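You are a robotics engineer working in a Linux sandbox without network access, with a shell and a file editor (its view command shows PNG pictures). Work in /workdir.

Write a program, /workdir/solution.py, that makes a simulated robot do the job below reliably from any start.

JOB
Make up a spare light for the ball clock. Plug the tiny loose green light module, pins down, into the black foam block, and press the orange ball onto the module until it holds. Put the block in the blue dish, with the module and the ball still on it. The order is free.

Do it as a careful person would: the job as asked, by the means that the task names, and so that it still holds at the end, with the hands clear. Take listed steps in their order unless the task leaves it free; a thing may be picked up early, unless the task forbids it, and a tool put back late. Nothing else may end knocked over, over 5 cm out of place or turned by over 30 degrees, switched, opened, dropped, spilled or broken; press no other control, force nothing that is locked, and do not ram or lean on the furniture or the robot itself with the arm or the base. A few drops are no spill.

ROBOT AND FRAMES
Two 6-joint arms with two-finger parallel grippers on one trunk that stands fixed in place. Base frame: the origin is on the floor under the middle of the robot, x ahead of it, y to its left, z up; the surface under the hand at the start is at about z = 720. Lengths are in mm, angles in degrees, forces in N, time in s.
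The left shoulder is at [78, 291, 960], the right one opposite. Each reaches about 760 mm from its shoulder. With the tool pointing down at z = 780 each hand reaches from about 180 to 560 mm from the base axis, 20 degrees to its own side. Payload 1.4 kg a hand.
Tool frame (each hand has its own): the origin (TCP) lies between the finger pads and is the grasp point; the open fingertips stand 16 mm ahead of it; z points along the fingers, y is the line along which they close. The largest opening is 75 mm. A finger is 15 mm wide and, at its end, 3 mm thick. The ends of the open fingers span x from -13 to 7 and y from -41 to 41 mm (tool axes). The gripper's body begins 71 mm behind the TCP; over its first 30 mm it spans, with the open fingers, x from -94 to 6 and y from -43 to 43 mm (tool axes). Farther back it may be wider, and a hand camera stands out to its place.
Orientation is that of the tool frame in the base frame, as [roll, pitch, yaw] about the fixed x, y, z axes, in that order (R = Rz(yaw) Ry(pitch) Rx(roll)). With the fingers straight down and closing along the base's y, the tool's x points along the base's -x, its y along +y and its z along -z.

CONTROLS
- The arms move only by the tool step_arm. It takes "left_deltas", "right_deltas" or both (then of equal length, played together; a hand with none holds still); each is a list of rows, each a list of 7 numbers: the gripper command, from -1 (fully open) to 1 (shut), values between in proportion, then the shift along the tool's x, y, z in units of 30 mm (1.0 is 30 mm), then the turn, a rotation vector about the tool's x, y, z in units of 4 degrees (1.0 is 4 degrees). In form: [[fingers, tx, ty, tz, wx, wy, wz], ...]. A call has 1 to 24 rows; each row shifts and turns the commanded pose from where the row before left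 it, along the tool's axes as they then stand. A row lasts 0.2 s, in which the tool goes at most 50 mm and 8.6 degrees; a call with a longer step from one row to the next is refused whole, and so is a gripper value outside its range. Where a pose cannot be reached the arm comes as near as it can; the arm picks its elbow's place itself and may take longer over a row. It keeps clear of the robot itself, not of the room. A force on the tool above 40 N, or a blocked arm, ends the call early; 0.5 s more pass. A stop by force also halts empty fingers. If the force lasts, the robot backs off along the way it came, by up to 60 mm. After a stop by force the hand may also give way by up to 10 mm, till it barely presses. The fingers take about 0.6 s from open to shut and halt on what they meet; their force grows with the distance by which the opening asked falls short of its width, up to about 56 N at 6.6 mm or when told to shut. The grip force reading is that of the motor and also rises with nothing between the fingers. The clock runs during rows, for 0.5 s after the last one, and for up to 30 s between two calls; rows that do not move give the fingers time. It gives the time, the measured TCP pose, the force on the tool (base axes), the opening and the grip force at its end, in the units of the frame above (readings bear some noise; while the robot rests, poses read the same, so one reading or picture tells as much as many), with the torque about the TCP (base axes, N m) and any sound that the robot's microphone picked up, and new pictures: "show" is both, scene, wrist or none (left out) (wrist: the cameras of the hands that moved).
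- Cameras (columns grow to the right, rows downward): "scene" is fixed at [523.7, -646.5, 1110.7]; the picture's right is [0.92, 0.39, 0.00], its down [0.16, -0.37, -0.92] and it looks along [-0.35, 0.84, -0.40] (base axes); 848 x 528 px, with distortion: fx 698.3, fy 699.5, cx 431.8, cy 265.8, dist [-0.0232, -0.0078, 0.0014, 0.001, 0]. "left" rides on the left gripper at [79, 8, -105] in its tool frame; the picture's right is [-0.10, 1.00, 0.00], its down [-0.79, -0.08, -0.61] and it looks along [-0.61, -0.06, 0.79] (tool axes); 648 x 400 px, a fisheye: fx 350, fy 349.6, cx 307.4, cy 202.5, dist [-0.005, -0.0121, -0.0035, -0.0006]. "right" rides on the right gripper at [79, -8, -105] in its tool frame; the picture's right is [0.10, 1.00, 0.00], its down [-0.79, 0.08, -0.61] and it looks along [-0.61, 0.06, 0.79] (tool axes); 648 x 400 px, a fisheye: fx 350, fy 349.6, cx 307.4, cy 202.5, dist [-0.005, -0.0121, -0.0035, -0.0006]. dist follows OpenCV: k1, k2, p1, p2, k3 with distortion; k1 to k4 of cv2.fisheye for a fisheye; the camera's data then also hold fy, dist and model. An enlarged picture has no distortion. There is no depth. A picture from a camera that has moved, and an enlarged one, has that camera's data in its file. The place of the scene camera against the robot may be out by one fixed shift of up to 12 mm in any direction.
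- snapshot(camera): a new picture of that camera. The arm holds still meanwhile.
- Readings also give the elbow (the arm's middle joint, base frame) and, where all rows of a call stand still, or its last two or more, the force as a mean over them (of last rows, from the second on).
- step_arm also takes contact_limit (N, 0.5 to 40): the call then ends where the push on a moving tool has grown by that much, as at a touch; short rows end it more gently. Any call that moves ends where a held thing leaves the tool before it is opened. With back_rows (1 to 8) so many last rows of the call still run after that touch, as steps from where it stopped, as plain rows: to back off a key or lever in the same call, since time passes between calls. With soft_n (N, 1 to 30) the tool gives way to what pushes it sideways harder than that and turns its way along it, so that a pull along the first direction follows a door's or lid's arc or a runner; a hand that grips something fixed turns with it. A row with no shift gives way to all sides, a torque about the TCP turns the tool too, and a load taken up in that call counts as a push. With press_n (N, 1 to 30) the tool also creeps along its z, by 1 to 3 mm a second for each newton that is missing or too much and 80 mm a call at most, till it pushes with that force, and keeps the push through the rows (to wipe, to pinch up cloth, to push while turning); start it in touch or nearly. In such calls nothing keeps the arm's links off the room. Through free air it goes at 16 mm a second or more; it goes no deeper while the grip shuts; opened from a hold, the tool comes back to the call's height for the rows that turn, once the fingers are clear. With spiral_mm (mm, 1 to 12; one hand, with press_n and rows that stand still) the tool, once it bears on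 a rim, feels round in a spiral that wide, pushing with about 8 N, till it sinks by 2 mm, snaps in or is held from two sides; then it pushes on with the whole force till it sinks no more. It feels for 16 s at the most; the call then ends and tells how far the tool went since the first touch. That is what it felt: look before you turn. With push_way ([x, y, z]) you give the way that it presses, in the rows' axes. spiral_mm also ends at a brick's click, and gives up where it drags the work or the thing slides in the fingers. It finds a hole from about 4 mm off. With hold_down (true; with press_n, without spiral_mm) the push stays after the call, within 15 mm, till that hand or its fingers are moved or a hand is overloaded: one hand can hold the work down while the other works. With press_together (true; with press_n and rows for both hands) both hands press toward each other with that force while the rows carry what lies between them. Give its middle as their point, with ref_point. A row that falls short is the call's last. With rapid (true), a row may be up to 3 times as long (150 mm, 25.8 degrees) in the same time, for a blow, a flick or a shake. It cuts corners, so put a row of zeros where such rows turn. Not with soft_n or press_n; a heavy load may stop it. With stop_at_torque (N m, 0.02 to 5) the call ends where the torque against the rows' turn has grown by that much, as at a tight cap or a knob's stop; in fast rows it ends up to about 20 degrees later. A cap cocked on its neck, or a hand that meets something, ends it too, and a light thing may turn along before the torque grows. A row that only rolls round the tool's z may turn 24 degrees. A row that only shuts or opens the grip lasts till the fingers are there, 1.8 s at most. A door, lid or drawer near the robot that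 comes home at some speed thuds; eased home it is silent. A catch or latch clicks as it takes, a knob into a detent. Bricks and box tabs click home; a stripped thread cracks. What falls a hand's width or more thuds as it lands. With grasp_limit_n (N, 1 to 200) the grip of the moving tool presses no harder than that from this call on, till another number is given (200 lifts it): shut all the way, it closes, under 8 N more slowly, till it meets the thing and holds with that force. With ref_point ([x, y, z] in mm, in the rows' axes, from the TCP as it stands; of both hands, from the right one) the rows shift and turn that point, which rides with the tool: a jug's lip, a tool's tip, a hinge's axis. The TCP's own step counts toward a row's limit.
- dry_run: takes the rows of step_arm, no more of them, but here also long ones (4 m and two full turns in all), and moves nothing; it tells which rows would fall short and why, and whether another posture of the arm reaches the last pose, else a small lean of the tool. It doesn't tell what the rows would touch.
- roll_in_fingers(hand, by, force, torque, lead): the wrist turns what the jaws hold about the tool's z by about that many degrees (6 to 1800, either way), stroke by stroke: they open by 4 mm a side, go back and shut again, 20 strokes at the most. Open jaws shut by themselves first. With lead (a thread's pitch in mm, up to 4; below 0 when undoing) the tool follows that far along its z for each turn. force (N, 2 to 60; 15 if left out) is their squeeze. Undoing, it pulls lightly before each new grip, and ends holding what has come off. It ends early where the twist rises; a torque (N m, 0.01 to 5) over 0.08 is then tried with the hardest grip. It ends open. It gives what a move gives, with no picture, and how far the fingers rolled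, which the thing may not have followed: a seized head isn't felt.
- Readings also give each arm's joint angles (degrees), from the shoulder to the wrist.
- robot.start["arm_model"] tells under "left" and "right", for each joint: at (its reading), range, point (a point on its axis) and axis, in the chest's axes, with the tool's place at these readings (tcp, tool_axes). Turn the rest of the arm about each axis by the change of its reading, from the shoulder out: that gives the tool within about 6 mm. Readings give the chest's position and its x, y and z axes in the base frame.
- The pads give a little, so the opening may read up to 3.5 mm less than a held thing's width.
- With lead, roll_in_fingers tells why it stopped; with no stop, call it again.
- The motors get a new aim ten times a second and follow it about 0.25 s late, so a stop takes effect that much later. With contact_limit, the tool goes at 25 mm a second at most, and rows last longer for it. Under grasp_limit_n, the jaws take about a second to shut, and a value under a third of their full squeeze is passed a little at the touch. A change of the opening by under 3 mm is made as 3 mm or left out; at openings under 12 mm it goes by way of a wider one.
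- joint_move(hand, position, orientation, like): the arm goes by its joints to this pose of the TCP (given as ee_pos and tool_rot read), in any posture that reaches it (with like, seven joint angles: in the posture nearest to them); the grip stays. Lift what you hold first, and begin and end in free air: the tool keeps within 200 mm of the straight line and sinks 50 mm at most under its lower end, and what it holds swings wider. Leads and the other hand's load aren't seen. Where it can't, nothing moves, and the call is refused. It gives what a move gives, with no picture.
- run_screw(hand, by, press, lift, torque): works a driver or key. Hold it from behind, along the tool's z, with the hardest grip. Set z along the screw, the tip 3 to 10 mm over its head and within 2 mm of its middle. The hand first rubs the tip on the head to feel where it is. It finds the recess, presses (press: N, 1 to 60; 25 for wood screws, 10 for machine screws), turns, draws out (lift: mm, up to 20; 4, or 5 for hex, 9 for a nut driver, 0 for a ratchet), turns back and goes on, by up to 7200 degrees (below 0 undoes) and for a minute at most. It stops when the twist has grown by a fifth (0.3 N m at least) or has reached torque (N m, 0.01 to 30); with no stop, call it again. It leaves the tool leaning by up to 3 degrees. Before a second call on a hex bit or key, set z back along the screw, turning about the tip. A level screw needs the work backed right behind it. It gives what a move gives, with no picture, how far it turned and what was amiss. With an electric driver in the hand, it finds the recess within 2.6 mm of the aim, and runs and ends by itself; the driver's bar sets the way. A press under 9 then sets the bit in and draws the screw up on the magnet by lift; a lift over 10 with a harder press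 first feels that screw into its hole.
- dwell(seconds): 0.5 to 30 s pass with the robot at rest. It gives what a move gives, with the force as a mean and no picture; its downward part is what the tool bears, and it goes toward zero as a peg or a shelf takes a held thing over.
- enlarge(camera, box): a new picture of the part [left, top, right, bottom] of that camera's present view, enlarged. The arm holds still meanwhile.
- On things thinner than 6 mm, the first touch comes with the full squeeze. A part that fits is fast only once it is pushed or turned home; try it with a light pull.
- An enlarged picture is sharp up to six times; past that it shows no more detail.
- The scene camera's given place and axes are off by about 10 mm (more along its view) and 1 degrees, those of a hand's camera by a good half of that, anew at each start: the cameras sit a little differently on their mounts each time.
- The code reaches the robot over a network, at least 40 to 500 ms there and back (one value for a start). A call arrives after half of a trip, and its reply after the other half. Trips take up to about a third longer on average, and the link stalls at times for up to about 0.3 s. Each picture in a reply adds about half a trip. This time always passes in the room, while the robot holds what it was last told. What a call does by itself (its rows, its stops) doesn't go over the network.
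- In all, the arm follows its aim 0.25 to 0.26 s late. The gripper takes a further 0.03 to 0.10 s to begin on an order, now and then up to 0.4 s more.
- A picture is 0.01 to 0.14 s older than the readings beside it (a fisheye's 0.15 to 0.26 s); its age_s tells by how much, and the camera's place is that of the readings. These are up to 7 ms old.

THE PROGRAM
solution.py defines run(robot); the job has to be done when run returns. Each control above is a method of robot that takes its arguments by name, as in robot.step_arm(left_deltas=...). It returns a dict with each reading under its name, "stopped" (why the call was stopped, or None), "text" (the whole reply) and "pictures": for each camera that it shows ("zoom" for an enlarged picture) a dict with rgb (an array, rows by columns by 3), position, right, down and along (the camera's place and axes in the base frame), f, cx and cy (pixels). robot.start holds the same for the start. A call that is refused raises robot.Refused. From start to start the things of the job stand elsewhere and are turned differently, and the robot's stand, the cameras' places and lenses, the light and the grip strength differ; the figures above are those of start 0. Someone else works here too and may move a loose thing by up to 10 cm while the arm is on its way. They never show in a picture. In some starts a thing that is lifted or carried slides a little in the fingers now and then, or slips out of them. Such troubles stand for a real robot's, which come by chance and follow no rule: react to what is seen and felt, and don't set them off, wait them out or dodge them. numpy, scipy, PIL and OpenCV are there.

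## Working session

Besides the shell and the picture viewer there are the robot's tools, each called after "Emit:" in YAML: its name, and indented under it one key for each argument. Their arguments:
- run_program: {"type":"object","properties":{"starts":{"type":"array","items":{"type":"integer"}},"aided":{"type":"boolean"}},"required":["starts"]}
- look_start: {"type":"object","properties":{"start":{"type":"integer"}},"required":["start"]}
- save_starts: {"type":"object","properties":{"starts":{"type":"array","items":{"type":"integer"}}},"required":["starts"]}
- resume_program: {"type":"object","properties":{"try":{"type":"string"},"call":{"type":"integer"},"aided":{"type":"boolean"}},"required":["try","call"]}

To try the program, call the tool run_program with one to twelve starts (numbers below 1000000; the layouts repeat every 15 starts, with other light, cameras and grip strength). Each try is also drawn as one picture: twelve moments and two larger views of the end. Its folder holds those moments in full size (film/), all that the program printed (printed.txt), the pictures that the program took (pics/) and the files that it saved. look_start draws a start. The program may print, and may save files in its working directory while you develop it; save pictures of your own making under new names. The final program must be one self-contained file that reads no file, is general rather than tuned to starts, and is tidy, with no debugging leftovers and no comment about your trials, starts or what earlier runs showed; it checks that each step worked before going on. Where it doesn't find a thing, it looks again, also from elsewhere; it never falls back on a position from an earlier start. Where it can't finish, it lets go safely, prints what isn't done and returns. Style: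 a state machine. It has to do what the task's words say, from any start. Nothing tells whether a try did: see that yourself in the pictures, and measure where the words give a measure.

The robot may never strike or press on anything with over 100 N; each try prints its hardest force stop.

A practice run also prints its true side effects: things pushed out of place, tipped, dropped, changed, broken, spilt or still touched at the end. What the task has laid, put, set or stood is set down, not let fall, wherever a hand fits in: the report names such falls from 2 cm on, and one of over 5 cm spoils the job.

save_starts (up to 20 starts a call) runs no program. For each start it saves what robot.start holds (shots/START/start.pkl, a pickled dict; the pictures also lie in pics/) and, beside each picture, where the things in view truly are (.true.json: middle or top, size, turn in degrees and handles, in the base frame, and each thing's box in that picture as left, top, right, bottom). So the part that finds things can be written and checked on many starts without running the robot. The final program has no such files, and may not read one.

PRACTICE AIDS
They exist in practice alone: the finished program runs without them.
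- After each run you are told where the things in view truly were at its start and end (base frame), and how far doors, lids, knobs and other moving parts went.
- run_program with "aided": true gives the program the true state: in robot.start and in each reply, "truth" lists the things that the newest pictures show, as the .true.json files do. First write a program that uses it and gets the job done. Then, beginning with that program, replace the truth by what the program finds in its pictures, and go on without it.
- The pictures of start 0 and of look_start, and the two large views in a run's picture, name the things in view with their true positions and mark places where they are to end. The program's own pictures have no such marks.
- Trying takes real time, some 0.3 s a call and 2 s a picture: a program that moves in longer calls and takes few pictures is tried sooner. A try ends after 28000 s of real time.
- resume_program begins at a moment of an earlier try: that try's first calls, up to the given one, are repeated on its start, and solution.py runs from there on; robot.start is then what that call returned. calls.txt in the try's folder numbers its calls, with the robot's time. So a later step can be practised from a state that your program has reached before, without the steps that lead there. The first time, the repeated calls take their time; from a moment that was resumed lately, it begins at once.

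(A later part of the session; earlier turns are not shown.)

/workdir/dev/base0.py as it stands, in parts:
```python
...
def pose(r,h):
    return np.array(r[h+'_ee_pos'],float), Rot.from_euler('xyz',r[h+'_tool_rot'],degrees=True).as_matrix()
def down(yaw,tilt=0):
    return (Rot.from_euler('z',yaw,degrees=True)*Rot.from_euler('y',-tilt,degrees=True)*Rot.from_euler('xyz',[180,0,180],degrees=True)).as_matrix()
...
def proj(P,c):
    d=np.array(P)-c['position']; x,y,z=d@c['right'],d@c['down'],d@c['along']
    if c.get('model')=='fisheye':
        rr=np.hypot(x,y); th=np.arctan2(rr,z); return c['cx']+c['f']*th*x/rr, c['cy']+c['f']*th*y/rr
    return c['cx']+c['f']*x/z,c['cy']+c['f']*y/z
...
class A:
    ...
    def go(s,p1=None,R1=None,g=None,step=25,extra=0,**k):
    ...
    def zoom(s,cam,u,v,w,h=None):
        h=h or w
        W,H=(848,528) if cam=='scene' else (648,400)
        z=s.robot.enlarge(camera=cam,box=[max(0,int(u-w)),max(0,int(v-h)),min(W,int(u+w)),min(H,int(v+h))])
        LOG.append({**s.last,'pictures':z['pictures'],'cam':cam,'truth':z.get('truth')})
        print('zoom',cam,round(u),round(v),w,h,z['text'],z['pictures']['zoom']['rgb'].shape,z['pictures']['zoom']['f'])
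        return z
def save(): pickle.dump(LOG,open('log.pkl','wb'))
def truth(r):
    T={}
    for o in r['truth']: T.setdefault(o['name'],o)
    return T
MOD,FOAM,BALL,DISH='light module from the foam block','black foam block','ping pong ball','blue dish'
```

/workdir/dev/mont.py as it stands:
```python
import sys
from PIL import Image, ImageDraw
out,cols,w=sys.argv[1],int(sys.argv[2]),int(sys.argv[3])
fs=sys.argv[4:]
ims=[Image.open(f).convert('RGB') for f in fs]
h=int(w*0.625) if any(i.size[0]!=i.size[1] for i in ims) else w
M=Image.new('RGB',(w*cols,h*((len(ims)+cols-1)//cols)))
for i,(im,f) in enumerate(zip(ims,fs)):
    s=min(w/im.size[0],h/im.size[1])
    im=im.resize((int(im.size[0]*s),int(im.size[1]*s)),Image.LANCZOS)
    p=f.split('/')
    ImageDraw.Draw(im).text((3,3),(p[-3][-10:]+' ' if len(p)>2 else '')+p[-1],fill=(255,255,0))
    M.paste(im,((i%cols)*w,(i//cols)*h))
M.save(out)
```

View /workdir/dev/a.png

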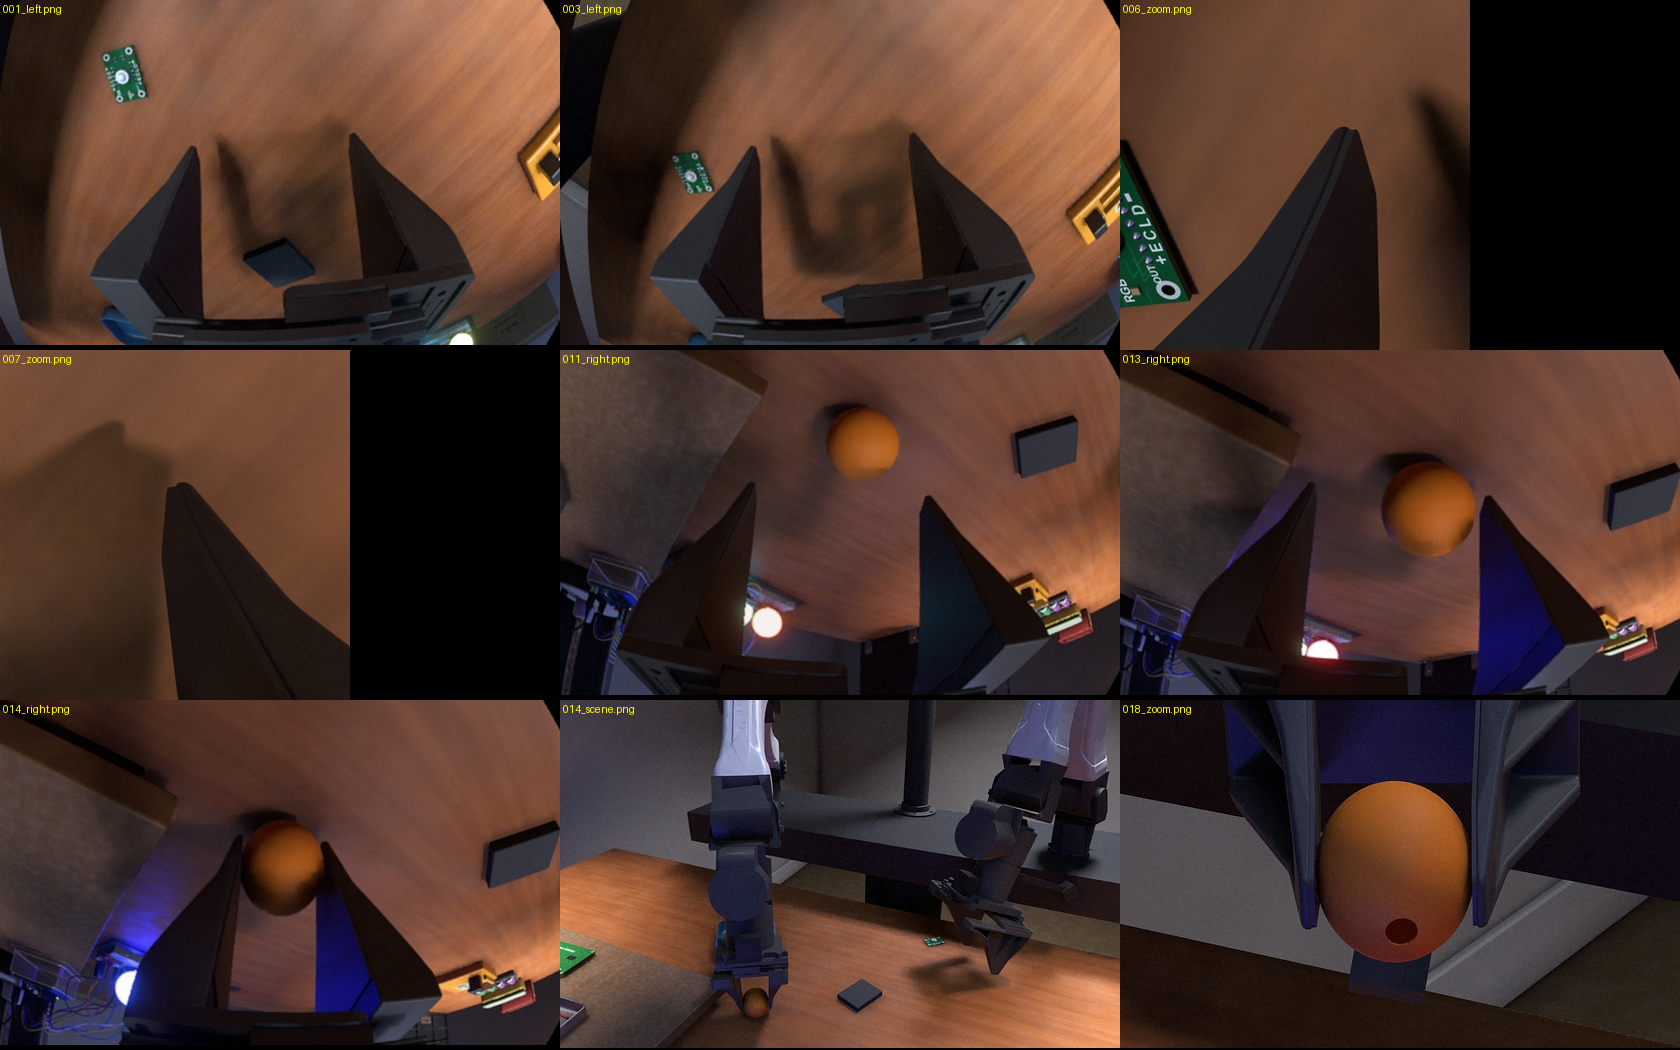

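```bash
cd /workdir; cat dev/base0.py > solution.py; cat >> solution.py <<'EOF'
import builtins
def run(robot):
    global print
    print=lambda *a,**k:None
    T=truth(robot.start); sc=robot.start['pictures']['scene']
    L,R=A(robot,'left'),A(robot,'right')
    def upd(r):
        for k,v in truth(r).items():
            if v['centre'][0]<680: T[k]=v
    c=lambda n:np.array(T[n]['centre'])
    def azim(a,p): return np.degrees(np.arctan2(p[1]-(300 if a.h=='left' else -300),p[0]-60))
    R.go([300,-300,900],down(0))
    for a,y in ((R,-330),(L,330)):
        rr=a.go([290,y,830],down(0),extra=2,show='both'); upd(rr)
        p,Q=pose(rr,a.h)
        u,v=proj(p+Q@[0,0,-10],rr['pictures'][a.h])
        a.zoom(a.h,u,v,135)
        a.go(g=0.0,extra=2)
        a.zoom(a.h,u,v,135)
        a.go(g=-1)
    for n,w in ((MOD,50),(FOAM,75)):
        if np.hypot(*(c(n)[:2]-[60,300]))>480: continue
        az=azim(L,c(n)); yaw=(T[n]['yaw']-az+90)%180-90+az
        rr=L.go(c(n)+[0,0,70],down(az),extra=2,show='wrist'); upd(rr)
        L.zoom('left',*proj(c(n),rr['pictures']['left']),w)
        rr=L.go(c(n)+[0,0,35],down(yaw),extra=2,show='wrist'); upd(rr)
        L.zoom('left',*proj(c(n),rr['pictures']['left']),w)
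        L.go(L.p+[0,0,50])
    L.go([300,330,900],down(0))
    L.zoom('scene',*proj(c(MOD),sc),40,25)
    b=c(BALL); az=azim(R,b)
    rr=R.go(b+[0,0,70],down(az,32),extra=2,show='wrist'); upd(rr); b=c(BALL)
    rr=R.go(b+[0,0,40],down(az,32),extra=2,show='wrist'); upd(rr)
    R.zoom('right',*proj(b,rr['pictures']['right']),80)
    R.go(R.p+[0,0,40])
    b=c(DISH); az=azim(R,b)
    rr=R.go(b+[0,0,75],down(az,10),extra=2,show='wrist')
    save()
EOF
```

```text
(no output)
```

Emit:
run_program:
  starts: [0,4,8,11,17]
  aided: true

```text
start 0: the program ran to its end; ended at 36 s after 28 calls; force stops 0; side effects: none; picture: runs/004_start0/film.png
truly, at the start (base frame, mm): black foam block middle [396.0, 63.0, 724.0], turned -21.0 degrees; light module from the foam block middle [271.0, 194.0, 724.0], turned 134.0 degrees; blue dish middle [351.0, -160.0, 731.0], turned -145.0 degrees; ping pong ball middle [480.0, -40.0, 740.0], turned -90.0 degrees; tester contact slider middle [497.0, 279.0, 745.0], slid to -0.0 (shut 0.0, open 12.0); cell tester middle [515.0, 310.0, 733.0], turned -90.0 degrees; green carrier board middle [545.0, -355.0, 757.0], turned -86.0 degrees; sleeve offcut middle [622.0, -240.0, 757.0], turned -98.0 degrees; offcut tin middle [635.0, -245.0, 761.0], turned -84.0 degrees; alkaline cell middle [468.0, 440.0, 729.0], turned -90.0 degrees; alkaline cell middle [488.0, 440.0, 729.0], turned -90.0 degrees; small cell tray middle [500.0, 440.0, 726.0], turned -90.0 degrees; rechargeable cell middle [508.0, 440.0, 729.0], turned -90.0 degrees; rechargeable cell middle [528.0, 440.0, 729.0], turned -90.0 degrees
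truly, at the end (base frame, mm): black foam block middle [396.0, 63.0, 724.0], turned -21.0 degrees; light module from the foam block middle [271.0, 194.0, 724.0], turned 134.0 degrees; blue dish middle [351.0, -160.0, 731.0], turned -145.0 degrees; ping pong ball middle [480.0, -40.0, 740.0], turned -90.0 degrees; tester contact slider middle [497.0, 279.0, 745.0], slid to -0.0 (shut 0.0, open 12.0); alkaline cell middle [468.0, 440.0, 729.0], turned -90.0 degrees; cell tester middle [515.0, 310.0, 733.0], turned -90.0 degrees; green carrier board middle [545.0, -355.0, 757.0], turned -86.0 degrees; alkaline cell middle [488.0, 440.0, 729.0], turned -90.0 degrees; sleeve offcut middle [622.0, -240.0, 757.0], turned -98.0 degrees; small cell tray middle [500.0, 440.0, 726.0], turned -90.0 degrees; rechargeable cell middle [508.0, 440.0, 729.0], turned -90.0 degrees; offcut tin middle [635.0, -245.0, 761.0], turned -84.0 degrees; rechargeable cell middle [528.0, 440.0, 729.0], turned -90.0 degrees; bare copper lead middle [605.0, -330.0, 754.0], turned -70.0 degrees; sponge middle [500.0, 555.0, 736.0]
truly, parts that move: tester contact slider slides from 0 (shut) to 12 (open) mm: -0 at the start, -0 to -0 on the way, -0 at the end

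start 4: the program ran to its end; ended at 41 s after 28 calls; force stops 0; side effects: none; picture: runs/004_start4/film.png
truly, at the start (base frame, mm): black foam block middle [473.0, 59.0, 724.0], turned 124.0 degrees; light module from the foam block middle [363.0, 260.0, 724.0], turned 121.0 degrees; blue dish middle [320.0, -106.0, 731.0], turned -98.0 degrees; tester contact slider middle [497.0, 278.0, 745.0], slid to -0.0 (shut 0.0, open 12.0); cell tester middle [515.0, 310.0, 733.0], turned -90.0 degrees; ping pong ball middle [480.0, -40.0, 740.0], turned -90.0 degrees; alkaline cell middle [468.0, 440.0, 729.0], turned -90.0 degrees; alkaline cell middle [488.0, 440.0, 729.0], turned -90.0 degrees; rechargeable cell middle [508.0, 440.0, 729.0], turned -90.0 degrees; small cell tray middle [500.0, 440.0, 726.0], turned -90.0 degrees; rechargeable cell middle [528.0, 440.0, 729.0], turned -90.0 degrees
truly, at the end (base frame, mm): black foam block middle [473.0, 59.0, 724.0], turned 124.0 degrees; blue dish middle [320.0, -106.0, 731.0], turned -98.0 degrees; ping pong ball middle [480.0, -40.0, 740.0], turned -90.0 degrees; tester contact slider middle [497.0, 278.0, 745.0], slid to -0.0 (shut 0.0, open 12.0); cell tester middle [515.0, 310.0, 733.0], turned -90.0 degrees; green carrier board middle [545.0, -355.0, 757.0], turned -86.0 degrees; sponge middle [500.0, 555.0, 736.0]; offcut tin middle [635.0, -245.0, 761.0], turned -84.0 degrees; sleeve offcut middle [648.0, -250.0, 757.0], turned -70.0 degrees; bare copper lead middle [605.0, -330.0, 754.0], turned -70.0 degrees; yellow jumper wire middle [701.0, -6.0, 749.0]; blue jumper wire middle [702.0, -9.0, 753.0]; white jumper wire middle [705.0, -13.0, 756.0]; red flat cell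 tub middle [480.0, 655.0, 745.0], turned -90.0 degrees; teal jumper wire middle [714.0, -3.0, 755.0]; red timekeeper module middle [732.0, -72.0, 734.0], turned -104.0 degrees
truly, parts that move: tester contact slider slides from 0 (shut) to 12 (open) mm: -0 at the start, -0 to -0 on the way, -0 at the end

start 8: the program ran to its end; ended at 57 s after 28 calls; force stops 0; side effects: none; picture: runs/004_start8/film.png
truly, at the start (base frame, mm): black foam block middle [455.0, 63.0, 724.0], turned -36.0 degrees; light module from the foam block middle [388.0, 216.0, 724.0], turned -98.0 degrees; blue dish middle [429.0, -92.0, 731.0], turned -97.0 degrees; ping pong ball middle [530.0, 10.0, 740.0], turned -90.0 degrees; green carrier board middle [595.0, -305.0, 757.0], turned -86.0 degrees; sleeve offcut middle [672.0, -190.0, 757.0], turned -98.0 degrees; offcut tin middle [685.0, -195.0, 761.0], turned -84.0 degrees; tester contact slider middle [547.0, 328.0, 745.0], slid to -0.0 (shut 0.0, open 12.0); soldering iron middle [690.0, -415.0, 787.0], turned 0.0 degrees; brass wool pot middle [715.0, -335.0, 763.0], turned -90.0 degrees; cell tester middle [565.0, 360.0, 733.0], turned -90.0 degrees
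truly, at the end (base frame, mm): black foam block middle [455.0, 63.0, 724.0], turned -36.0 degrees; light module from the foam block middle [388.0, 216.0, 724.0], turned -98.0 degrees; blue dish middle [429.0, -92.0, 731.0], turned -97.0 degrees; ping pong ball middle [530.0, 10.0, 740.0], turned -90.0 degrees; sleeve offcut middle [672.0, -190.0, 757.0], turned -98.0 degrees; green carrier board middle [595.0, -305.0, 757.0], turned -86.0 degrees; offcut tin middle [685.0, -195.0, 761.0], turned -84.0 degrees; tester contact slider middle [547.0, 328.0, 745.0], slid to -0.0 (shut 0.0, open 12.0); sleeve offcut middle [698.0, -200.0, 757.0], turned -70.0 degrees; bare copper lead middle [655.0, -280.0, 754.0], turned -70.0 degrees; cell tester middle [565.0, 360.0, 733.0], turned -90.0 degrees; alkaline cell middle [518.0, 490.0, 729.0], turned -90.0 degrees; alkaline cell middle [538.0, 490.0, 729.0], turned -90.0 degrees; small cell tray middle [550.0, 490.0, 726.0], turned -90.0 degrees; rechargeable cell middle [558.0, 490.0, 729.0], turned -90.0 degrees; rechargeable cell middle [578.0, 490.0, 729.0], turned -90.0 degrees
truly, parts that move: tester contact slider slides from 0 (shut) to 12 (open) mm: -0 at the start, -0 to -0 on the way, -0 at the end

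start 11: the program ran to its end; ended at 52 s after 28 calls; force stops 0; side effects: none; picture: runs/004_start11/film.png
truly, at the start (base frame, mm): black foam block middle [436.0, 113.0, 724.0], turned 2.0 degrees; light module from the foam block middle [337.0, 232.0, 724.0], turned -139.0 degrees; blue dish middle [374.0, -150.0, 731.0], turned 38.0 degrees; ping pong ball middle [480.0, 10.0, 740.0], turned -90.0 degrees; tester contact slider middle [497.0, 329.0, 745.0], slid to -0.0 (shut 0.0, open 12.0); cell tester middle [515.0, 360.0, 733.0], turned -90.0 degrees; green carrier board middle [545.0, -305.0, 757.0], turned -86.0 degrees; alkaline cell middle [468.0, 490.0, 729.0], turned -90.0 degrees; sleeve offcut middle [622.0, -190.0, 757.0], turned -98.0 degrees; alkaline cell middle [488.0, 490.0, 729.0], turned -90.0 degrees
truly, at the end (base frame, mm): black foam block middle [436.0, 113.0, 724.0], turned 2.0 degrees; light module from the foam block middle [337.0, 232.0, 724.0], turned -139.0 degrees; blue dish middle [374.0, -150.0, 731.0], turned 38.0 degrees; ping pong ball middle [480.0, 10.0, 740.0], turned -90.0 degrees; green carrier board middle [545.0, -305.0, 757.0], turned -86.0 degrees; tester contact slider middle [497.0, 329.0, 745.0], slid to -0.0 (shut 0.0, open 12.0); sleeve offcut middle [622.0, -190.0, 757.0], turned -98.0 degrees; sleeve offcut middle [635.0, -195.0, 757.0], turned -84.0 degrees; offcut tin middle [635.0, -195.0, 761.0], turned -84.0 degrees; bare copper lead middle [605.0, -280.0, 754.0], turned -70.0 degrees; cell tester middle [515.0, 360.0, 733.0], turned -90.0 degrees; sleeve offcut middle [648.0, -200.0, 757.0], turned -70.0 degrees; alkaline cell middle [468.0, 490.0, 729.0],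 turned -90.0 degrees; alkaline cell middle [488.0, 490.0, 729.0], turned -90.0 degrees; small cell tray middle [500.0, 490.0, 726.0], turned -90.0 degrees; rechargeable cell middle [508.0, 490.0, 729.0], turned -90.0 degrees
truly, parts that move: tester contact slider slides from 0 (shut) to 12 (open) mm: -0 at the start, -0 to -0 on the way, -0 at the end

start 17: the program ran to its end; ended at 45 s after 28 calls; force stops 0; side effects: none; picture: runs/004_start17/film.png
truly, at the start (base frame, mm): black foam block middle [430.0, 14.0, 724.0], turned 63.0 degrees; light module from the foam block middle [372.0, 194.0, 724.0], turned 170.0 degrees; blue dish middle [243.0, -95.0, 731.0], turned 16.0 degrees; ping pong ball middle [480.0, -90.0, 740.0], turned -90.0 degrees; tester contact slider middle [497.0, 228.0, 745.0], slid to -0.0 (shut 0.0, open 12.0); cell tester middle [515.0, 260.0, 733.0], turned -90.0 degrees; green carrier board middle [545.0, -405.0, 757.0], turned -86.0 degrees; yellow jumper wire middle [701.0, -56.0, 749.0]; alkaline cell middle [468.0, 390.0, 729.0], turned -90.0 degrees; alkaline cell middle [488.0, 390.0, 729.0], turned -90.0 degrees; red timekeeper module middle [732.0, -122.0, 734.0], turned -104.0 degrees; small cell tray middle [500.0, 390.0, 726.0], turned -90.0 degrees; rechargeable cell middle [508.0, 390.0, 729.0], turned -90.0 degrees; ping pong ball middle [742.0, -89.0, 755.0], turned -104.0 degrees; red jumper wire middle [761.0, -124.0, 773.0]; rechargeable cell middle [528.0, 390.0, 729.0], turned -90.0 degrees
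truly, at the end (base frame, mm): black foam block middle [430.0, 14.0, 724.0], turned 63.0 degrees; light module from the foam block middle [372.0, 194.0, 724.0], turned 170.0 degrees; blue dish middle [243.0, -95.0, 731.0], turned 16.0 degrees; ping pong ball middle [480.0, -90.0, 740.0], turned -90.0 degrees; alkaline cell middle [468.0, 390.0, 729.0], turned -90.0 degrees; alkaline cell middle [488.0, 390.0, 729.0], turned -90.0 degrees; tester contact slider middle [497.0, 228.0, 745.0], slid to -0.0 (shut 0.0, open 12.0); small cell tray middle [500.0, 390.0, 726.0], turned -90.0 degrees; rechargeable cell middle [508.0, 390.0, 729.0], turned -90.0 degrees; cell tester middle [515.0, 260.0, 733.0], turned -90.0 degrees; rechargeable cell middle [528.0, 390.0, 729.0], turned -90.0 degrees; sponge middle [500.0, 505.0, 736.0]; green carrier board middle [545.0, -405.0, 757.0], turned -86.0 degrees; offcut tin middle [635.0, -295.0, 761.0], turned -84.0 degrees; sleeve offcut middle [648.0, -300.0, 757.0], turned -70.0 degrees
truly, parts that move: tester contact slider slides from 0 (shut) to 12 (open) mm: -0 at the start, -0 to -0 on the way, -0 at the end
```

```bash
cd /workdir/runs; ls 004_start4/pics/*zoom.png | tr '\n' ' '; python3 /workdir/dev/mont.py /workdir/dev/a.png 6 320 $(for s in 0 4 8 11; do ls 004_start$s/pics/*zoom.png | sed -n '1p;4p;5p;6p;8p;10p'; done); python3 - <<'EOF'
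from PIL import Image
print(Image.open('/workdir/dev/a.png').size)
EOF
```

```text
004_start4/pics/003_zoom.png 004_start4/pics/005_zoom.png 004_start4/pics/008_zoom.png 004_start4/pics/010_zoom.png 004_start4/pics/014_zoom.png 004_start4/pics/016_zoom.png 004_start4/pics/020_zoom.png 004_start4/pics/022_zoom.png 004_start4/pics/026_zoom.png 004_start4/pics/030_zoom.png (1920, 1280)
```

View /workdir/dev/a.png

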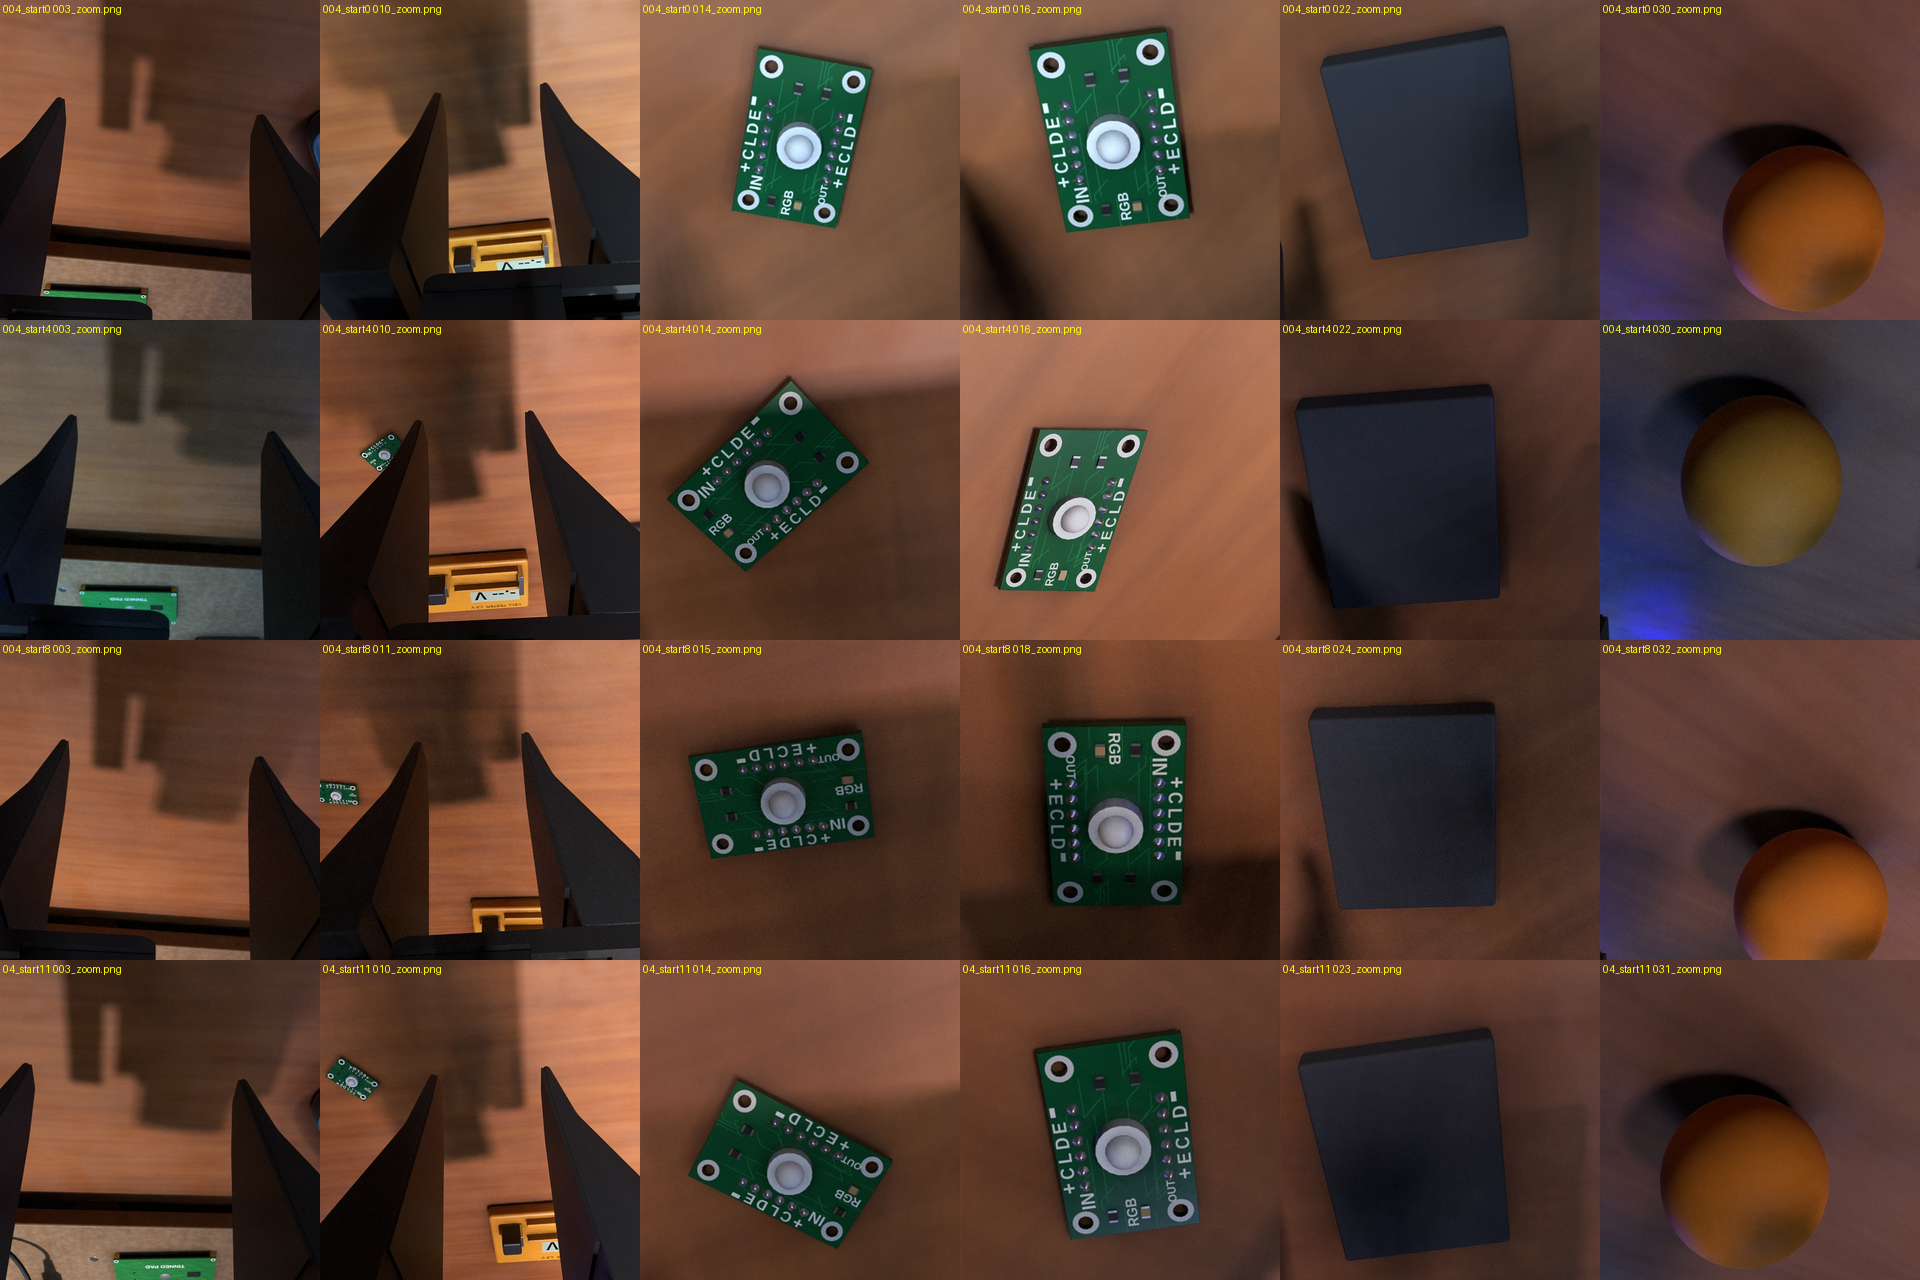

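```bash
cd /workdir; python3 - <<'EOF'
import json,cv2,numpy as np
from scipy.spatial.transform import Rotation as Rot
def load(p):
    c=json.load(open(p+'.json')); im=cv2.imread(p+'.png'); return {k:(np.array(v) if isinstance(v,list) else v) for k,v in c.items()},im
c,im=load('runs/002_start15/pics/014_zoom')
p=np.array([271-3.6,194+1.5,774-2.6]); R=Rot.from_euler('xyz',[180,0,180-46],degrees=True).as_matrix()
S=8
X,Z=np.meshgrid(np.arange(-60,20,1/S),np.arange(-50,31,1/S))
P=p+X[...,None]*R[:,0]+Z[...,None]*R[:,2]-c['position']
u=c['cx']+c['f']*(P@c['right'])/(P@c['along']); v=c['cy']+c['f']*(P@c['down'])/(P@c['along'])
o=cv2.remap(im,u.astype('f4'),v.astype('f4'),cv2.INTER_CUBIC)
g=lambda a:(255*(a/255.)**0.55).astype('u1')
o=g(o)
for k in range(0,648,80): cv2.line(o,(k,0),(k,647),(0,255,0),1); cv2.line(o,(0,k),(647,k),(0,255,0),1)
a=g(cv2.imread('runs/003_start15/pics/006_zoom.png')); b=g(cv2.imread('runs/004_start0/pics/008_zoom.png'))
cv2.imwrite('dev/a.png',np.hstack([o,a,b]))
print(open('runs/003_start15/pics/006_zoom.json').read()); print(open('runs/004_start0/pics/008_zoom.json').read())
EOF
```

```text
{"position": [222.5, 255.6, 861.3], "right": [0.7823, 0.6229, -0.005], "down": [0.4984, -0.6212, 0.6048], "along": [0.3736, -0.4756, -0.7964], "f": 2039.9, "cx": 920.3, "cy": 435.0, "age_s": 0.239}
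{"position": [212.0, 339.9, 935.4], "right": [0.0943, 0.9955, 0.0075], "down": [0.7818, -0.0788, 0.6186], "along": [0.6164, -0.0526, -0.7857], "f": 741.9, "cx": 330.3, "cy": 285.2, "age_s": 0.209}
```

View /workdir/dev/a.png

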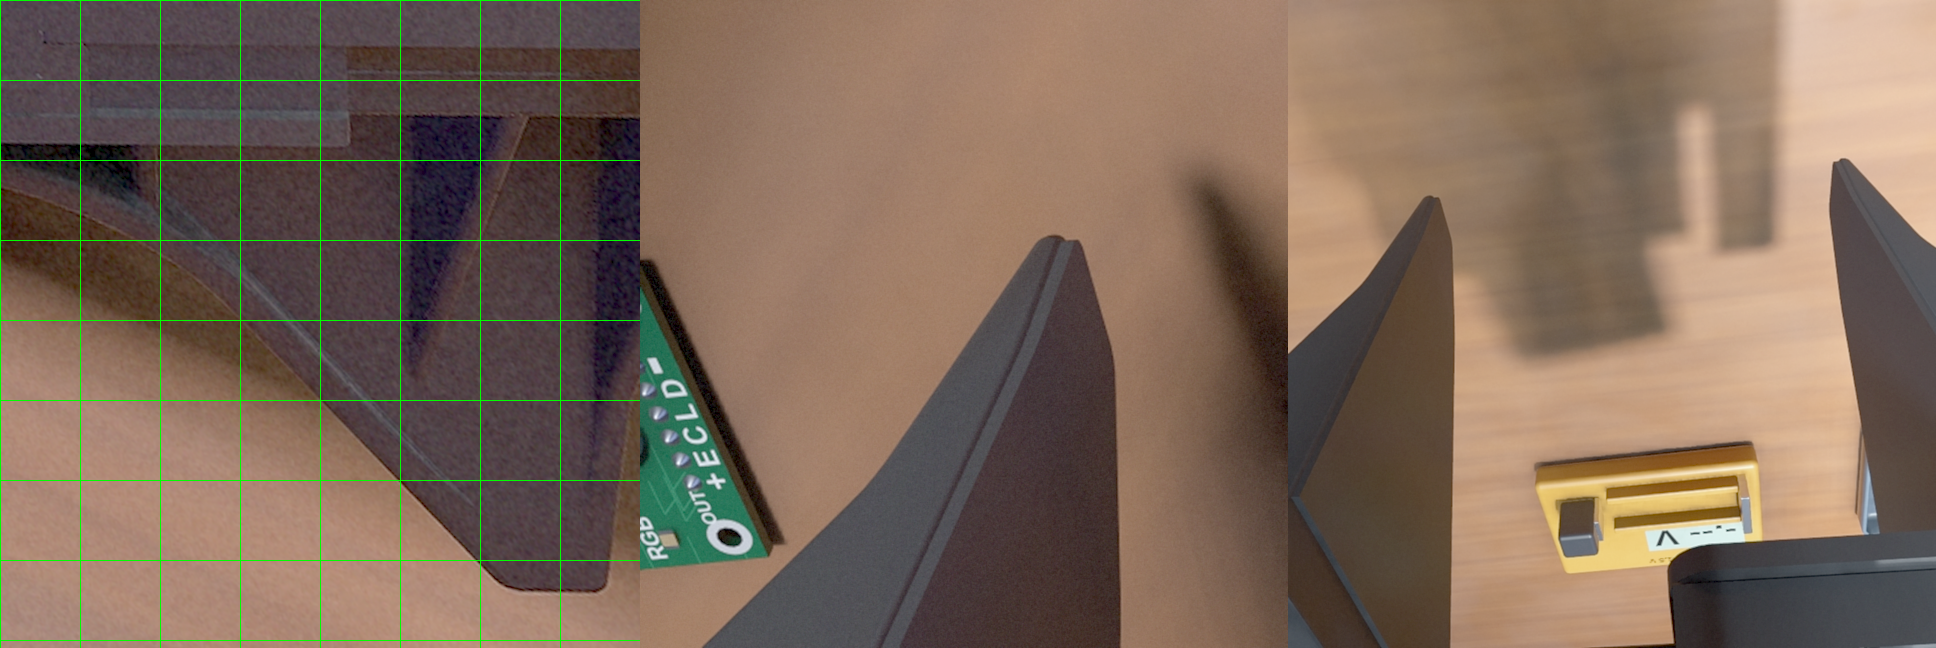

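Emit:
save_starts:
  starts: [20,21,22,23,24,25,26,27,28,29,30,31,32,33,34,35,36,37,38,39]

```text
shots/20: start.pkl, pics/000_scene.true.json, pics/000_right.true.json, pics/000_left.true.json
shots/21: start.pkl, pics/000_scene.true.json, pics/000_right.true.json, pics/000_left.true.json
shots/22: start.pkl, pics/000_scene.true.json, pics/000_right.true.json, pics/000_left.true.json
shots/23: start.pkl, pics/000_scene.true.json, pics/000_right.true.json, pics/000_left.true.json
shots/24: start.pkl, pics/000_scene.true.json, pics/000_right.true.json, pics/000_left.true.json
shots/25: start.pkl, pics/000_scene.true.json, pics/000_right.true.json, pics/000_left.true.json
shots/26: start.pkl, pics/000_scene.true.json, pics/000_right.true.json, pics/000_left.true.json
shots/27: start.pkl, pics/000_scene.true.json, pics/000_right.true.json, pics/000_left.true.json
shots/28: start.pkl, pics/000_scene.true.json, pics/000_right.true.json, pics/000_left.true.json
shots/29: start.pkl, pics/000_scene.true.json, pics/000_right.true.json, pics/000_left.true.json
shots/30: start.pkl, pics/000_scene.true.json, pics/000_right.true.json, pics/000_left.true.json
shots/31: start.pkl, pics/000_scene.true.json, pics/000_right.true.json, pics/000_left.true.json
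shots/32: start.pkl, pics/000_scene.true.json, pics/000_right.true.json, pics/000_left.true.json
shots/33: start.pkl, pics/000_scene.true.json, pics/000_right.true.json, pics/000_left.true.json
shots/34: start.pkl, pics/000_scene.true.json, pics/000_right.true.json, pics/000_left.true.json
shots/35: start.pkl, pics/000_scene.true.json, pics/000_right.true.json, pics/000_left.true.json
shots/36: start.pkl, pics/000_scene.true.json, pics/000_right.true.json, pics/000_left.true.json
shots/37: start.pkl, pics/000_scene.true.json, pics/000_right.true.json, pics/000_left.true.json
shots/38: start.pkl, pics/000_scene.true.json, pics/000_right.true.json, pics/000_left.true.json
shots/39: start.pkl, pics/000_scene.true.json, pics/000_right.true.json, pics/000_left.true.json
```

```bash
cd /workdir; mkdir -p src; cat > dev/vis0.py <<'EOF'
import cv2
import numpy as np
from scipy.optimize import least_squares
from scipy.spatial.transform import Rotation
UP=np.array([0,0,1.])
def turn(rotvec_deg):
    return Rotation.from_rotvec(np.radians(rotvec_deg)).as_matrix()
def unit(v):
    return v/np.linalg.norm(v,axis=-1,keepdims=True)
class View:
    def __init__(self, picture):
        self.rgb = np.asarray(picture["rgb"])
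        self.log = np.log(cv2.GaussianBlur(self.rgb.astype(np.float32), (0, 0), 0.8) + 10)
        self.position = np.array(picture["position"], float)
        self.axes = np.column_stack([picture[k] for k in ("right", "down", "along")])
        self.focal = np.array([picture["f"], picture.get("fy", picture["f"])])
        self.middle = np.array([picture["cx"], picture["cy"]])
        self.model, self.dist = picture.get("model"), picture.get("dist")
        self.size = np.array(self.rgb.shape[1::-1])
    def project(self, points):
        local = (np.asarray(points, float) - self.position) @ self.axes
        xy = local[..., :2] / np.maximum(local[..., 2:], 1e-3)
        r2 = np.sum(xy * xy, axis=-1, keepdims=True) + 1e-12
        if self.model == "fisheye":
            angle = np.arctan(np.sqrt(r2))
            xy = xy / np.sqrt(r2) * angle * np.polyval([*self.dist[::-1], 1], angle**2)
        elif self.dist is not None:
            k1, k2, p1, p2, k3 = self.dist
            r2 = np.minimum(r2, 1.5)
            skew = np.array([p2, p1])
            xy = xy * (np.polyval([k3, k2, k1, 1], r2) + 2 * np.clip(xy, -2, 2) @ skew[:, None]) + r2 * skew
        return xy * self.focal + self.middle
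    def sample(self, pixels, image=None):
        pixels = np.asarray(pixels, np.float32)
        return cv2.remap(self.log if image is None else image, pixels[..., 0], pixels[..., 1], cv2.INTER_LINEAR, borderMode=cv2.BORDER_REPLICATE)
    def shows(self, pixels, margin=3):
        return np.all((pixels>margin)&(pixels<self.size-1-margin),axis=-1)

def pieces(a,b,n,trim=0.0):
    t=np.linspace(trim,1-trim,n+1)[:,None]
    p=np.asarray(a)*(1-t)+np.asarray(b)*t
    return np.stack([p[:-1],p[1:]],1)
def find_edges(view,segs,contrast,reach):
    """segs N,2,3; outside is to the left in the picture when walking from end 0 to end 1."""
    ends=view.project(segs)
    mid=ends.mean(1); along=ends[:,1]-ends[:,0]
    normal=unit(along[:,::-1]*[1,-1]+1e-9)
    steps=np.arange(-reach-1,reach+1.01,0.5)
    grid=mid[:,None]+steps[None,:,None]*normal[:,None]
    prof=np.mean([view.sample(grid+t*along[:,None]) for t in np.linspace(-.4,.4,5)],axis=0)
    slope=prof[:,4:]-prof[:,:-4]; steps=steps[2:-2]
    score=np.einsum('nsc,nc->ns',slope,np.broadcast_to(contrast,(len(segs),3)))
    k=np.argmax(score*(1-0.4*(steps/reach)**2),axis=1); inner=(k>0)&(k<len(steps)-1); k=np.clip(k,1,len(steps)-2)
    i=np.arange(len(k)); a,b,c=score[i,k-1],score[i,k],score[i,k+1]
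    off=steps[k]+0.5*np.clip(0.5*(a-c)/np.minimum(a-2*b+c,-1e-6),-1,1)
    pts=mid+off[:,None]*normal
    return pts,normal,np.where(inner&view.shows(pts),b,0)
EOF
cat > dev/fing.py <<'EOF'
import sys; sys.path.insert(0,'/workdir/dev')
from vis0 import *
import pickle,glob
def toolview(r,h,pic):
    v=View(pic); p=np.array(r[h+'_ee_pos']); R=Rotation.from_euler('xyz',r[h+'_tool_rot'],degrees=True).as_matrix()
    v.position=R.T@(v.position-p); v.axes=R.T@v.axes; return v
G0=np.array([[14,22,-40],[9.5,8,-5],[6.3,3.0,16],[6.3,0,16],[-6.5,0,16],[-30,0,-8.]])
def segs(G,w):
    out=[]
    for s in (1,-1):
        P=(G+[0,w/2,0])*[1,s,1]
        S=np.concatenate([pieces(P[i],P[i+1],n,t) for i,(n,t) in enumerate([(10,.08),(12,.08),(3,.25),(6,.15),(12,.08)])])
        out.append(S[:,::-1] if s==1 else S)
    return np.concatenate(out)
cams=[]
for f in sorted(glob.glob('/workdir/runs/004_*/log.pkl')):
    L=pickle.load(open(f,'rb'))
    for h,ii in (('right',(1,2)),('left',(4,5))):
        cams.append([(toolview(L[i],h,L[i]['pictures']['zoom']),L[i][h+'_width']) for i in ii])
for s in range(40):
    r=pickle.load(open(f'/workdir/shots/{s}/start.pkl','rb'))
    for h in ('right','left'): cams.append([(toolview(r,h,r['pictures'][h]),r[h+'_width'])])
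print(np.mean([c[0][0].position for c in cams[11::2]],0),np.mean([c[0][0].axes for c in cams[11::2]],0),np.std([c[0][0].position for c in cams[11::2]],0))
def moved(S,v,x): return (S-v.position-x[:3])@turn(x[3:])+v.position
C=np.array([.5,.3,.2])
X=np.zeros((len(cams),6)); G=G0.copy(); sig=np.array([3,3,3,.4,.4,.4])
def res(c,x,G,M):
    return np.concatenate([(np.sum((v.project(moved(segs(G,w),v,x).mean(1))-p)*n,1)*(b>0.04)) for (v,w),(p,n,b) in zip(c,M)])
for it,reach in enumerate([20,14,10,6,4,3,2,2,2]):
    Ms=[[find_edges(v,moved(segs(G,w),v,x),C,int(reach*v.focal[0]/350)) for v,w in c] for c,x in zip(cams,X)]
    for k in range(4):
        n=18+6*len(cams); H=np.zeros((n,n)); g=np.zeros(n)
        for j,(c,M) in enumerate(zip(cams,Ms)):
            z=np.r_[G.ravel(),X[j]]; f=lambda z:res(c,z[18:],z[:18].reshape(6,3),M)
            r=f(z); J=np.stack([(f(z+1e-3*e)-r)/1e-3 for e in np.eye(24)],1)
            w=1/(1+(r/(reach/5))**2)**2/(reach/2.5)**2; idx=np.r_[0:18,18+6*j:24+6*j]
            H[np.ix_(idx,idx)]+=J.T@(J*w[:,None]); g[idx]+=J.T@(w*r)
        sg=np.array([[4,4,.001],[3,3,4],[.1,.5,.1],[.001,.001,.001],[1,.001,.001],[3,.001,.001]]).ravel()
        pr=np.r_[1/sg**2,np.tile(1/sig**2,len(cams))]; H+=np.diag(pr); g+=pr*np.r_[(G-G0).ravel(),X.ravel()]
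        d=-np.linalg.solve(H,g); G+=d[:18].reshape(6,3); X+=d[18:].reshape(-1,6)
    rs=[np.median(np.abs(res(c,x,G,M))) for c,x,M in zip(cams,X,Ms)]
    print(reach,np.round(np.percentile(rs,[10,50,90,100]),2))
np.set_printoptions(precision=2,suppress=True,linewidth=150)
print(G); print('mean R',X[10::2].mean(0),'L',X[11::2].mean(0),'std',X[10:].std(0)); print(np.percentile(np.linalg.norm(X[10:,:3],axis=1),[0,10,50,90,100]))
for k,s in enumerate([0,11,17,4,8]):
    for j in (0,1): print(s,X[2*k+j],X[10+2*s+j],round(rs[2*k+j],2),round(rs[10+2*s+j],2))
EOF
time python3 dev/fing.py
```

```text
[  79.17266117    7.69351534 -104.16133689] [[-9.72510222e-02 -7.87111595e-01 -6.09102990e-01]
 [ 9.95257815e-01 -7.68553429e-02 -5.95852985e-02]
 [ 9.12778215e-05 -6.12018593e-01  7.90855245e-01]] [0.57230519 0.53787698 0.38774752]
20 [ 0.82  3.31  7.83 18.56]
14 [0.29 0.91 4.69 9.37]
10 [0.14 0.39 2.12 8.62]
6 [0.   0.2  0.37 2.13]
4 [0.   0.12 0.25 0.41]
3 [0.   0.07 0.2  0.31]
2 [0.   0.03 0.17 0.25]
2 [0.   0.03 0.16 0.25]
2 [0.   0.04 0.17 0.27]
[[ 13.06  20.94 -40.  ]
 [  6.65   8.09 -16.11]
 [  6.35   2.57  16.04]
 [  6.3    0.    16.  ]
 [ -4.85   0.    16.  ]
 [-24.73   0.    -8.  ]]
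mean R [ 0.08 -0.37 -0.53 -0.01 -0.01  0.03] L [-1.27 -0.47  0.84  0.06 -0.02 -0.02] std [2.35 2.15 2.42 0.15 0.09 0.12]
[0.53 1.47 3.52 6.1  8.19]
0 [ 2.68  0.7  -0.33  0.22  0.11  0.24] [ 2.67  0.09  0.45 -0.03  0.06 -0.04] 0.15 0.07
0 [-2.68 -3.01  0.04  0.17 -0.24  0.3 ] [-2.63 -3.51 -2.69  0.12 -0.11  0.14] 0.0 0.1
11 [-1.82  1.35 -2.65 -0.02 -0.1  -0.06] [-1.89  0.79 -2.12  0.02 -0.07 -0.06] 0.0 0.0
11 [ 0.31 -1.97  1.66  0.24 -0.11  0.18] [-0.15 -2.71  5.02  0.11  0.15  0.09] 0.0 0.06
17 [-3.89 -1.09 -1.07  0.11 -0.04  0.04] [-3.75 -2.48  0.34  0.04  0.02  0.09] 0.0 0.04
17 [-3.48  1.39  1.   -0.13 -0.08  0.04] [-3.   -2.4  -0.71  0.1  -0.06  0.03] 0.0 0.0
4 [ 1.41 -3.47 -1.45  0.44  0.09  0.08] [ 1.56 -3.79 -1.44  0.23  0.05  0.1 ] 0.17 0.09
4 [-4.84  1.34  3.53  0.08  0.13 -0.23] [-4.71  1.56  4.16  0.28  0.03 -0.27] 0.2 0.12
8 [ 5.9  -0.82 -2.89 -0.07 -0.04  0.09] [ 5.43 -0.98 -2.72 -0.16 -0.01  0.09] 0.18 0.14
8 [-1.37  1.33  0.08 -0.2  -0.15 -0.43] [-1.84  2.66  1.09  0.14 -0.09 -0.14] 0.18 0.17
real	0m17.982s
user	0m17.014s
sys	0m0.715s
```

```bash
cd /workdir; sed -i 's/^G0=.*/G0=np.array([[13.06,20.94,-40],[8,8.09,-16.1],[6.3,2.6,16],[6.3,0,16],[-4.85,0,16],[-24.7,0,-8.]])/; s/\[20,14,10,6,4,3,2,2,2\]/[24,20,20,14,10,6,4,3,2,2,2]/' dev/fing.py
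cat >> dev/fing.py <<'EOF'
ims=[]
for j in (1,2,5):
    v,w=cams[j][0]; im=cv2.cvtColor((255*(v.rgb/255.)**.6).astype('u1'),cv2.COLOR_RGB2BGR)
    for p in v.project(moved(segs(G,w),v,X[j]).mean(1)): cv2.circle(im,(int(p[0]*16),int(p[1]*16)),24,(0,255,0),-1,cv2.LINE_AA,4)
    ims.append(im)
cv2.imwrite('/workdir/dev/a.png',np.hstack(ims))
L=pickle.load(open('/workdir/runs/004_start0/log.pkl','rb'))
for r in L:
    if 'left' in r['pictures']: print(toolview(r,'left',r['pictures']['left']).position)
EOF
python3 dev/fing.py
```

```text
[  79.17266117    7.69351534 -104.16133689] [[-9.72510222e-02 -7.87111595e-01 -6.09102990e-01]
 [ 9.95257815e-01 -7.68553429e-02 -5.95852985e-02]
 [ 9.12778215e-05 -6.12018593e-01  7.90855245e-01]] [0.57230519 0.53787698 0.38774752]
24 [ 0.64  1.91  7.85 17.29]
20 [ 0.33  0.89  4.79 10.61]
20 [ 0.32  0.83  6.22 19.91]
14 [0.26 0.51 1.75 8.83]
10 [0.2  0.34 0.79 4.3 ]
6 [0.02 0.22 0.38 1.56]
4 [0.   0.17 0.28 0.4 ]
3 [0.   0.14 0.22 0.36]
2 [0.   0.12 0.2  0.36]
2 [0.   0.12 0.2  0.38]
2 [0.   0.12 0.19 0.38]
[[  7.1   18.75 -40.  ]
 [  6.83   7.14 -11.68]
 [  6.36   2.59  16.05]
 [  6.3    0.    16.  ]
 [ -4.68   0.    16.  ]
 [-24.6    0.    -8.  ]]
mean R [ 0.38 -0.53 -0.68 -0.04 -0.02  0.03] L [-0.9  -0.5   2.13  0.06  0.04 -0.02] std [3.34 2.59 3.59 0.19 0.19 0.15]
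[ 0.77  1.88  5.01  7.74 10.29]
0 [ 3.29  0.99  0.06  0.27 -0.2   0.36] [ 2.74  0.08  0.43 -0.03  0.04 -0.04] 0.2 0.08
0 [-2.78 -3.86 -3.55 -0.12 -0.15  0.43] [-2.94 -3.85 -2.94 -0.01  0.05  0.11] 0.17 0.16
11 [-2.75  1.98 -0.18 -0.22 -0.17  0.05] [-1.9   1.7  -0.8  -0.04 -0.08 -0.06] 0.0 0.0
11 [-0.31 -1.58  6.75  0.88  0.16  0.3 ] [ 0.87 -1.99  2.68  0.07  0.29  0.14] 0.14 0.06
17 [-8.37  1.32  8.08  0.24 -0.12  0.24] [-4.96  0.64 -1.84  0.12 -0.22 -0.09] 0.38 0.0
17 [-0.4   1.86  0.33 -0.06 -0.01 -0.09] [-1.68 -3.58  0.02  0.07 -0.03  0.15] 0.0 0.0
4 [ 1.24 -3.37 -1.61  0.47  0.19  0.1 ] [ 1.31 -3.73 -1.76  0.26  0.19  0.1 ] 0.16 0.14
4 [-4.88  1.12  3.36 -0.01  0.18 -0.26] [-5.07  1.58  3.71  0.27  0.26 -0.27] 0.25 0.17
8 [ 6.5  -0.48 -2.47 -0.01 -0.34  0.21] [ 5.81 -0.96 -2.41 -0.11 -0.17  0.03] 0.22 0.17
8 [-2.21  1.46  0.75 -0.21  0.02 -0.18] [-1.83  2.51  1.05  0.08 -0.09 -0.14] 0.18 0.17
[  79.      8.37 -104.28]
[  79.03    8.45 -104.31]
[  79.21    8.71 -104.22]
[  79.      8.42 -104.22]
[  78.96    8.58 -104.13]
```

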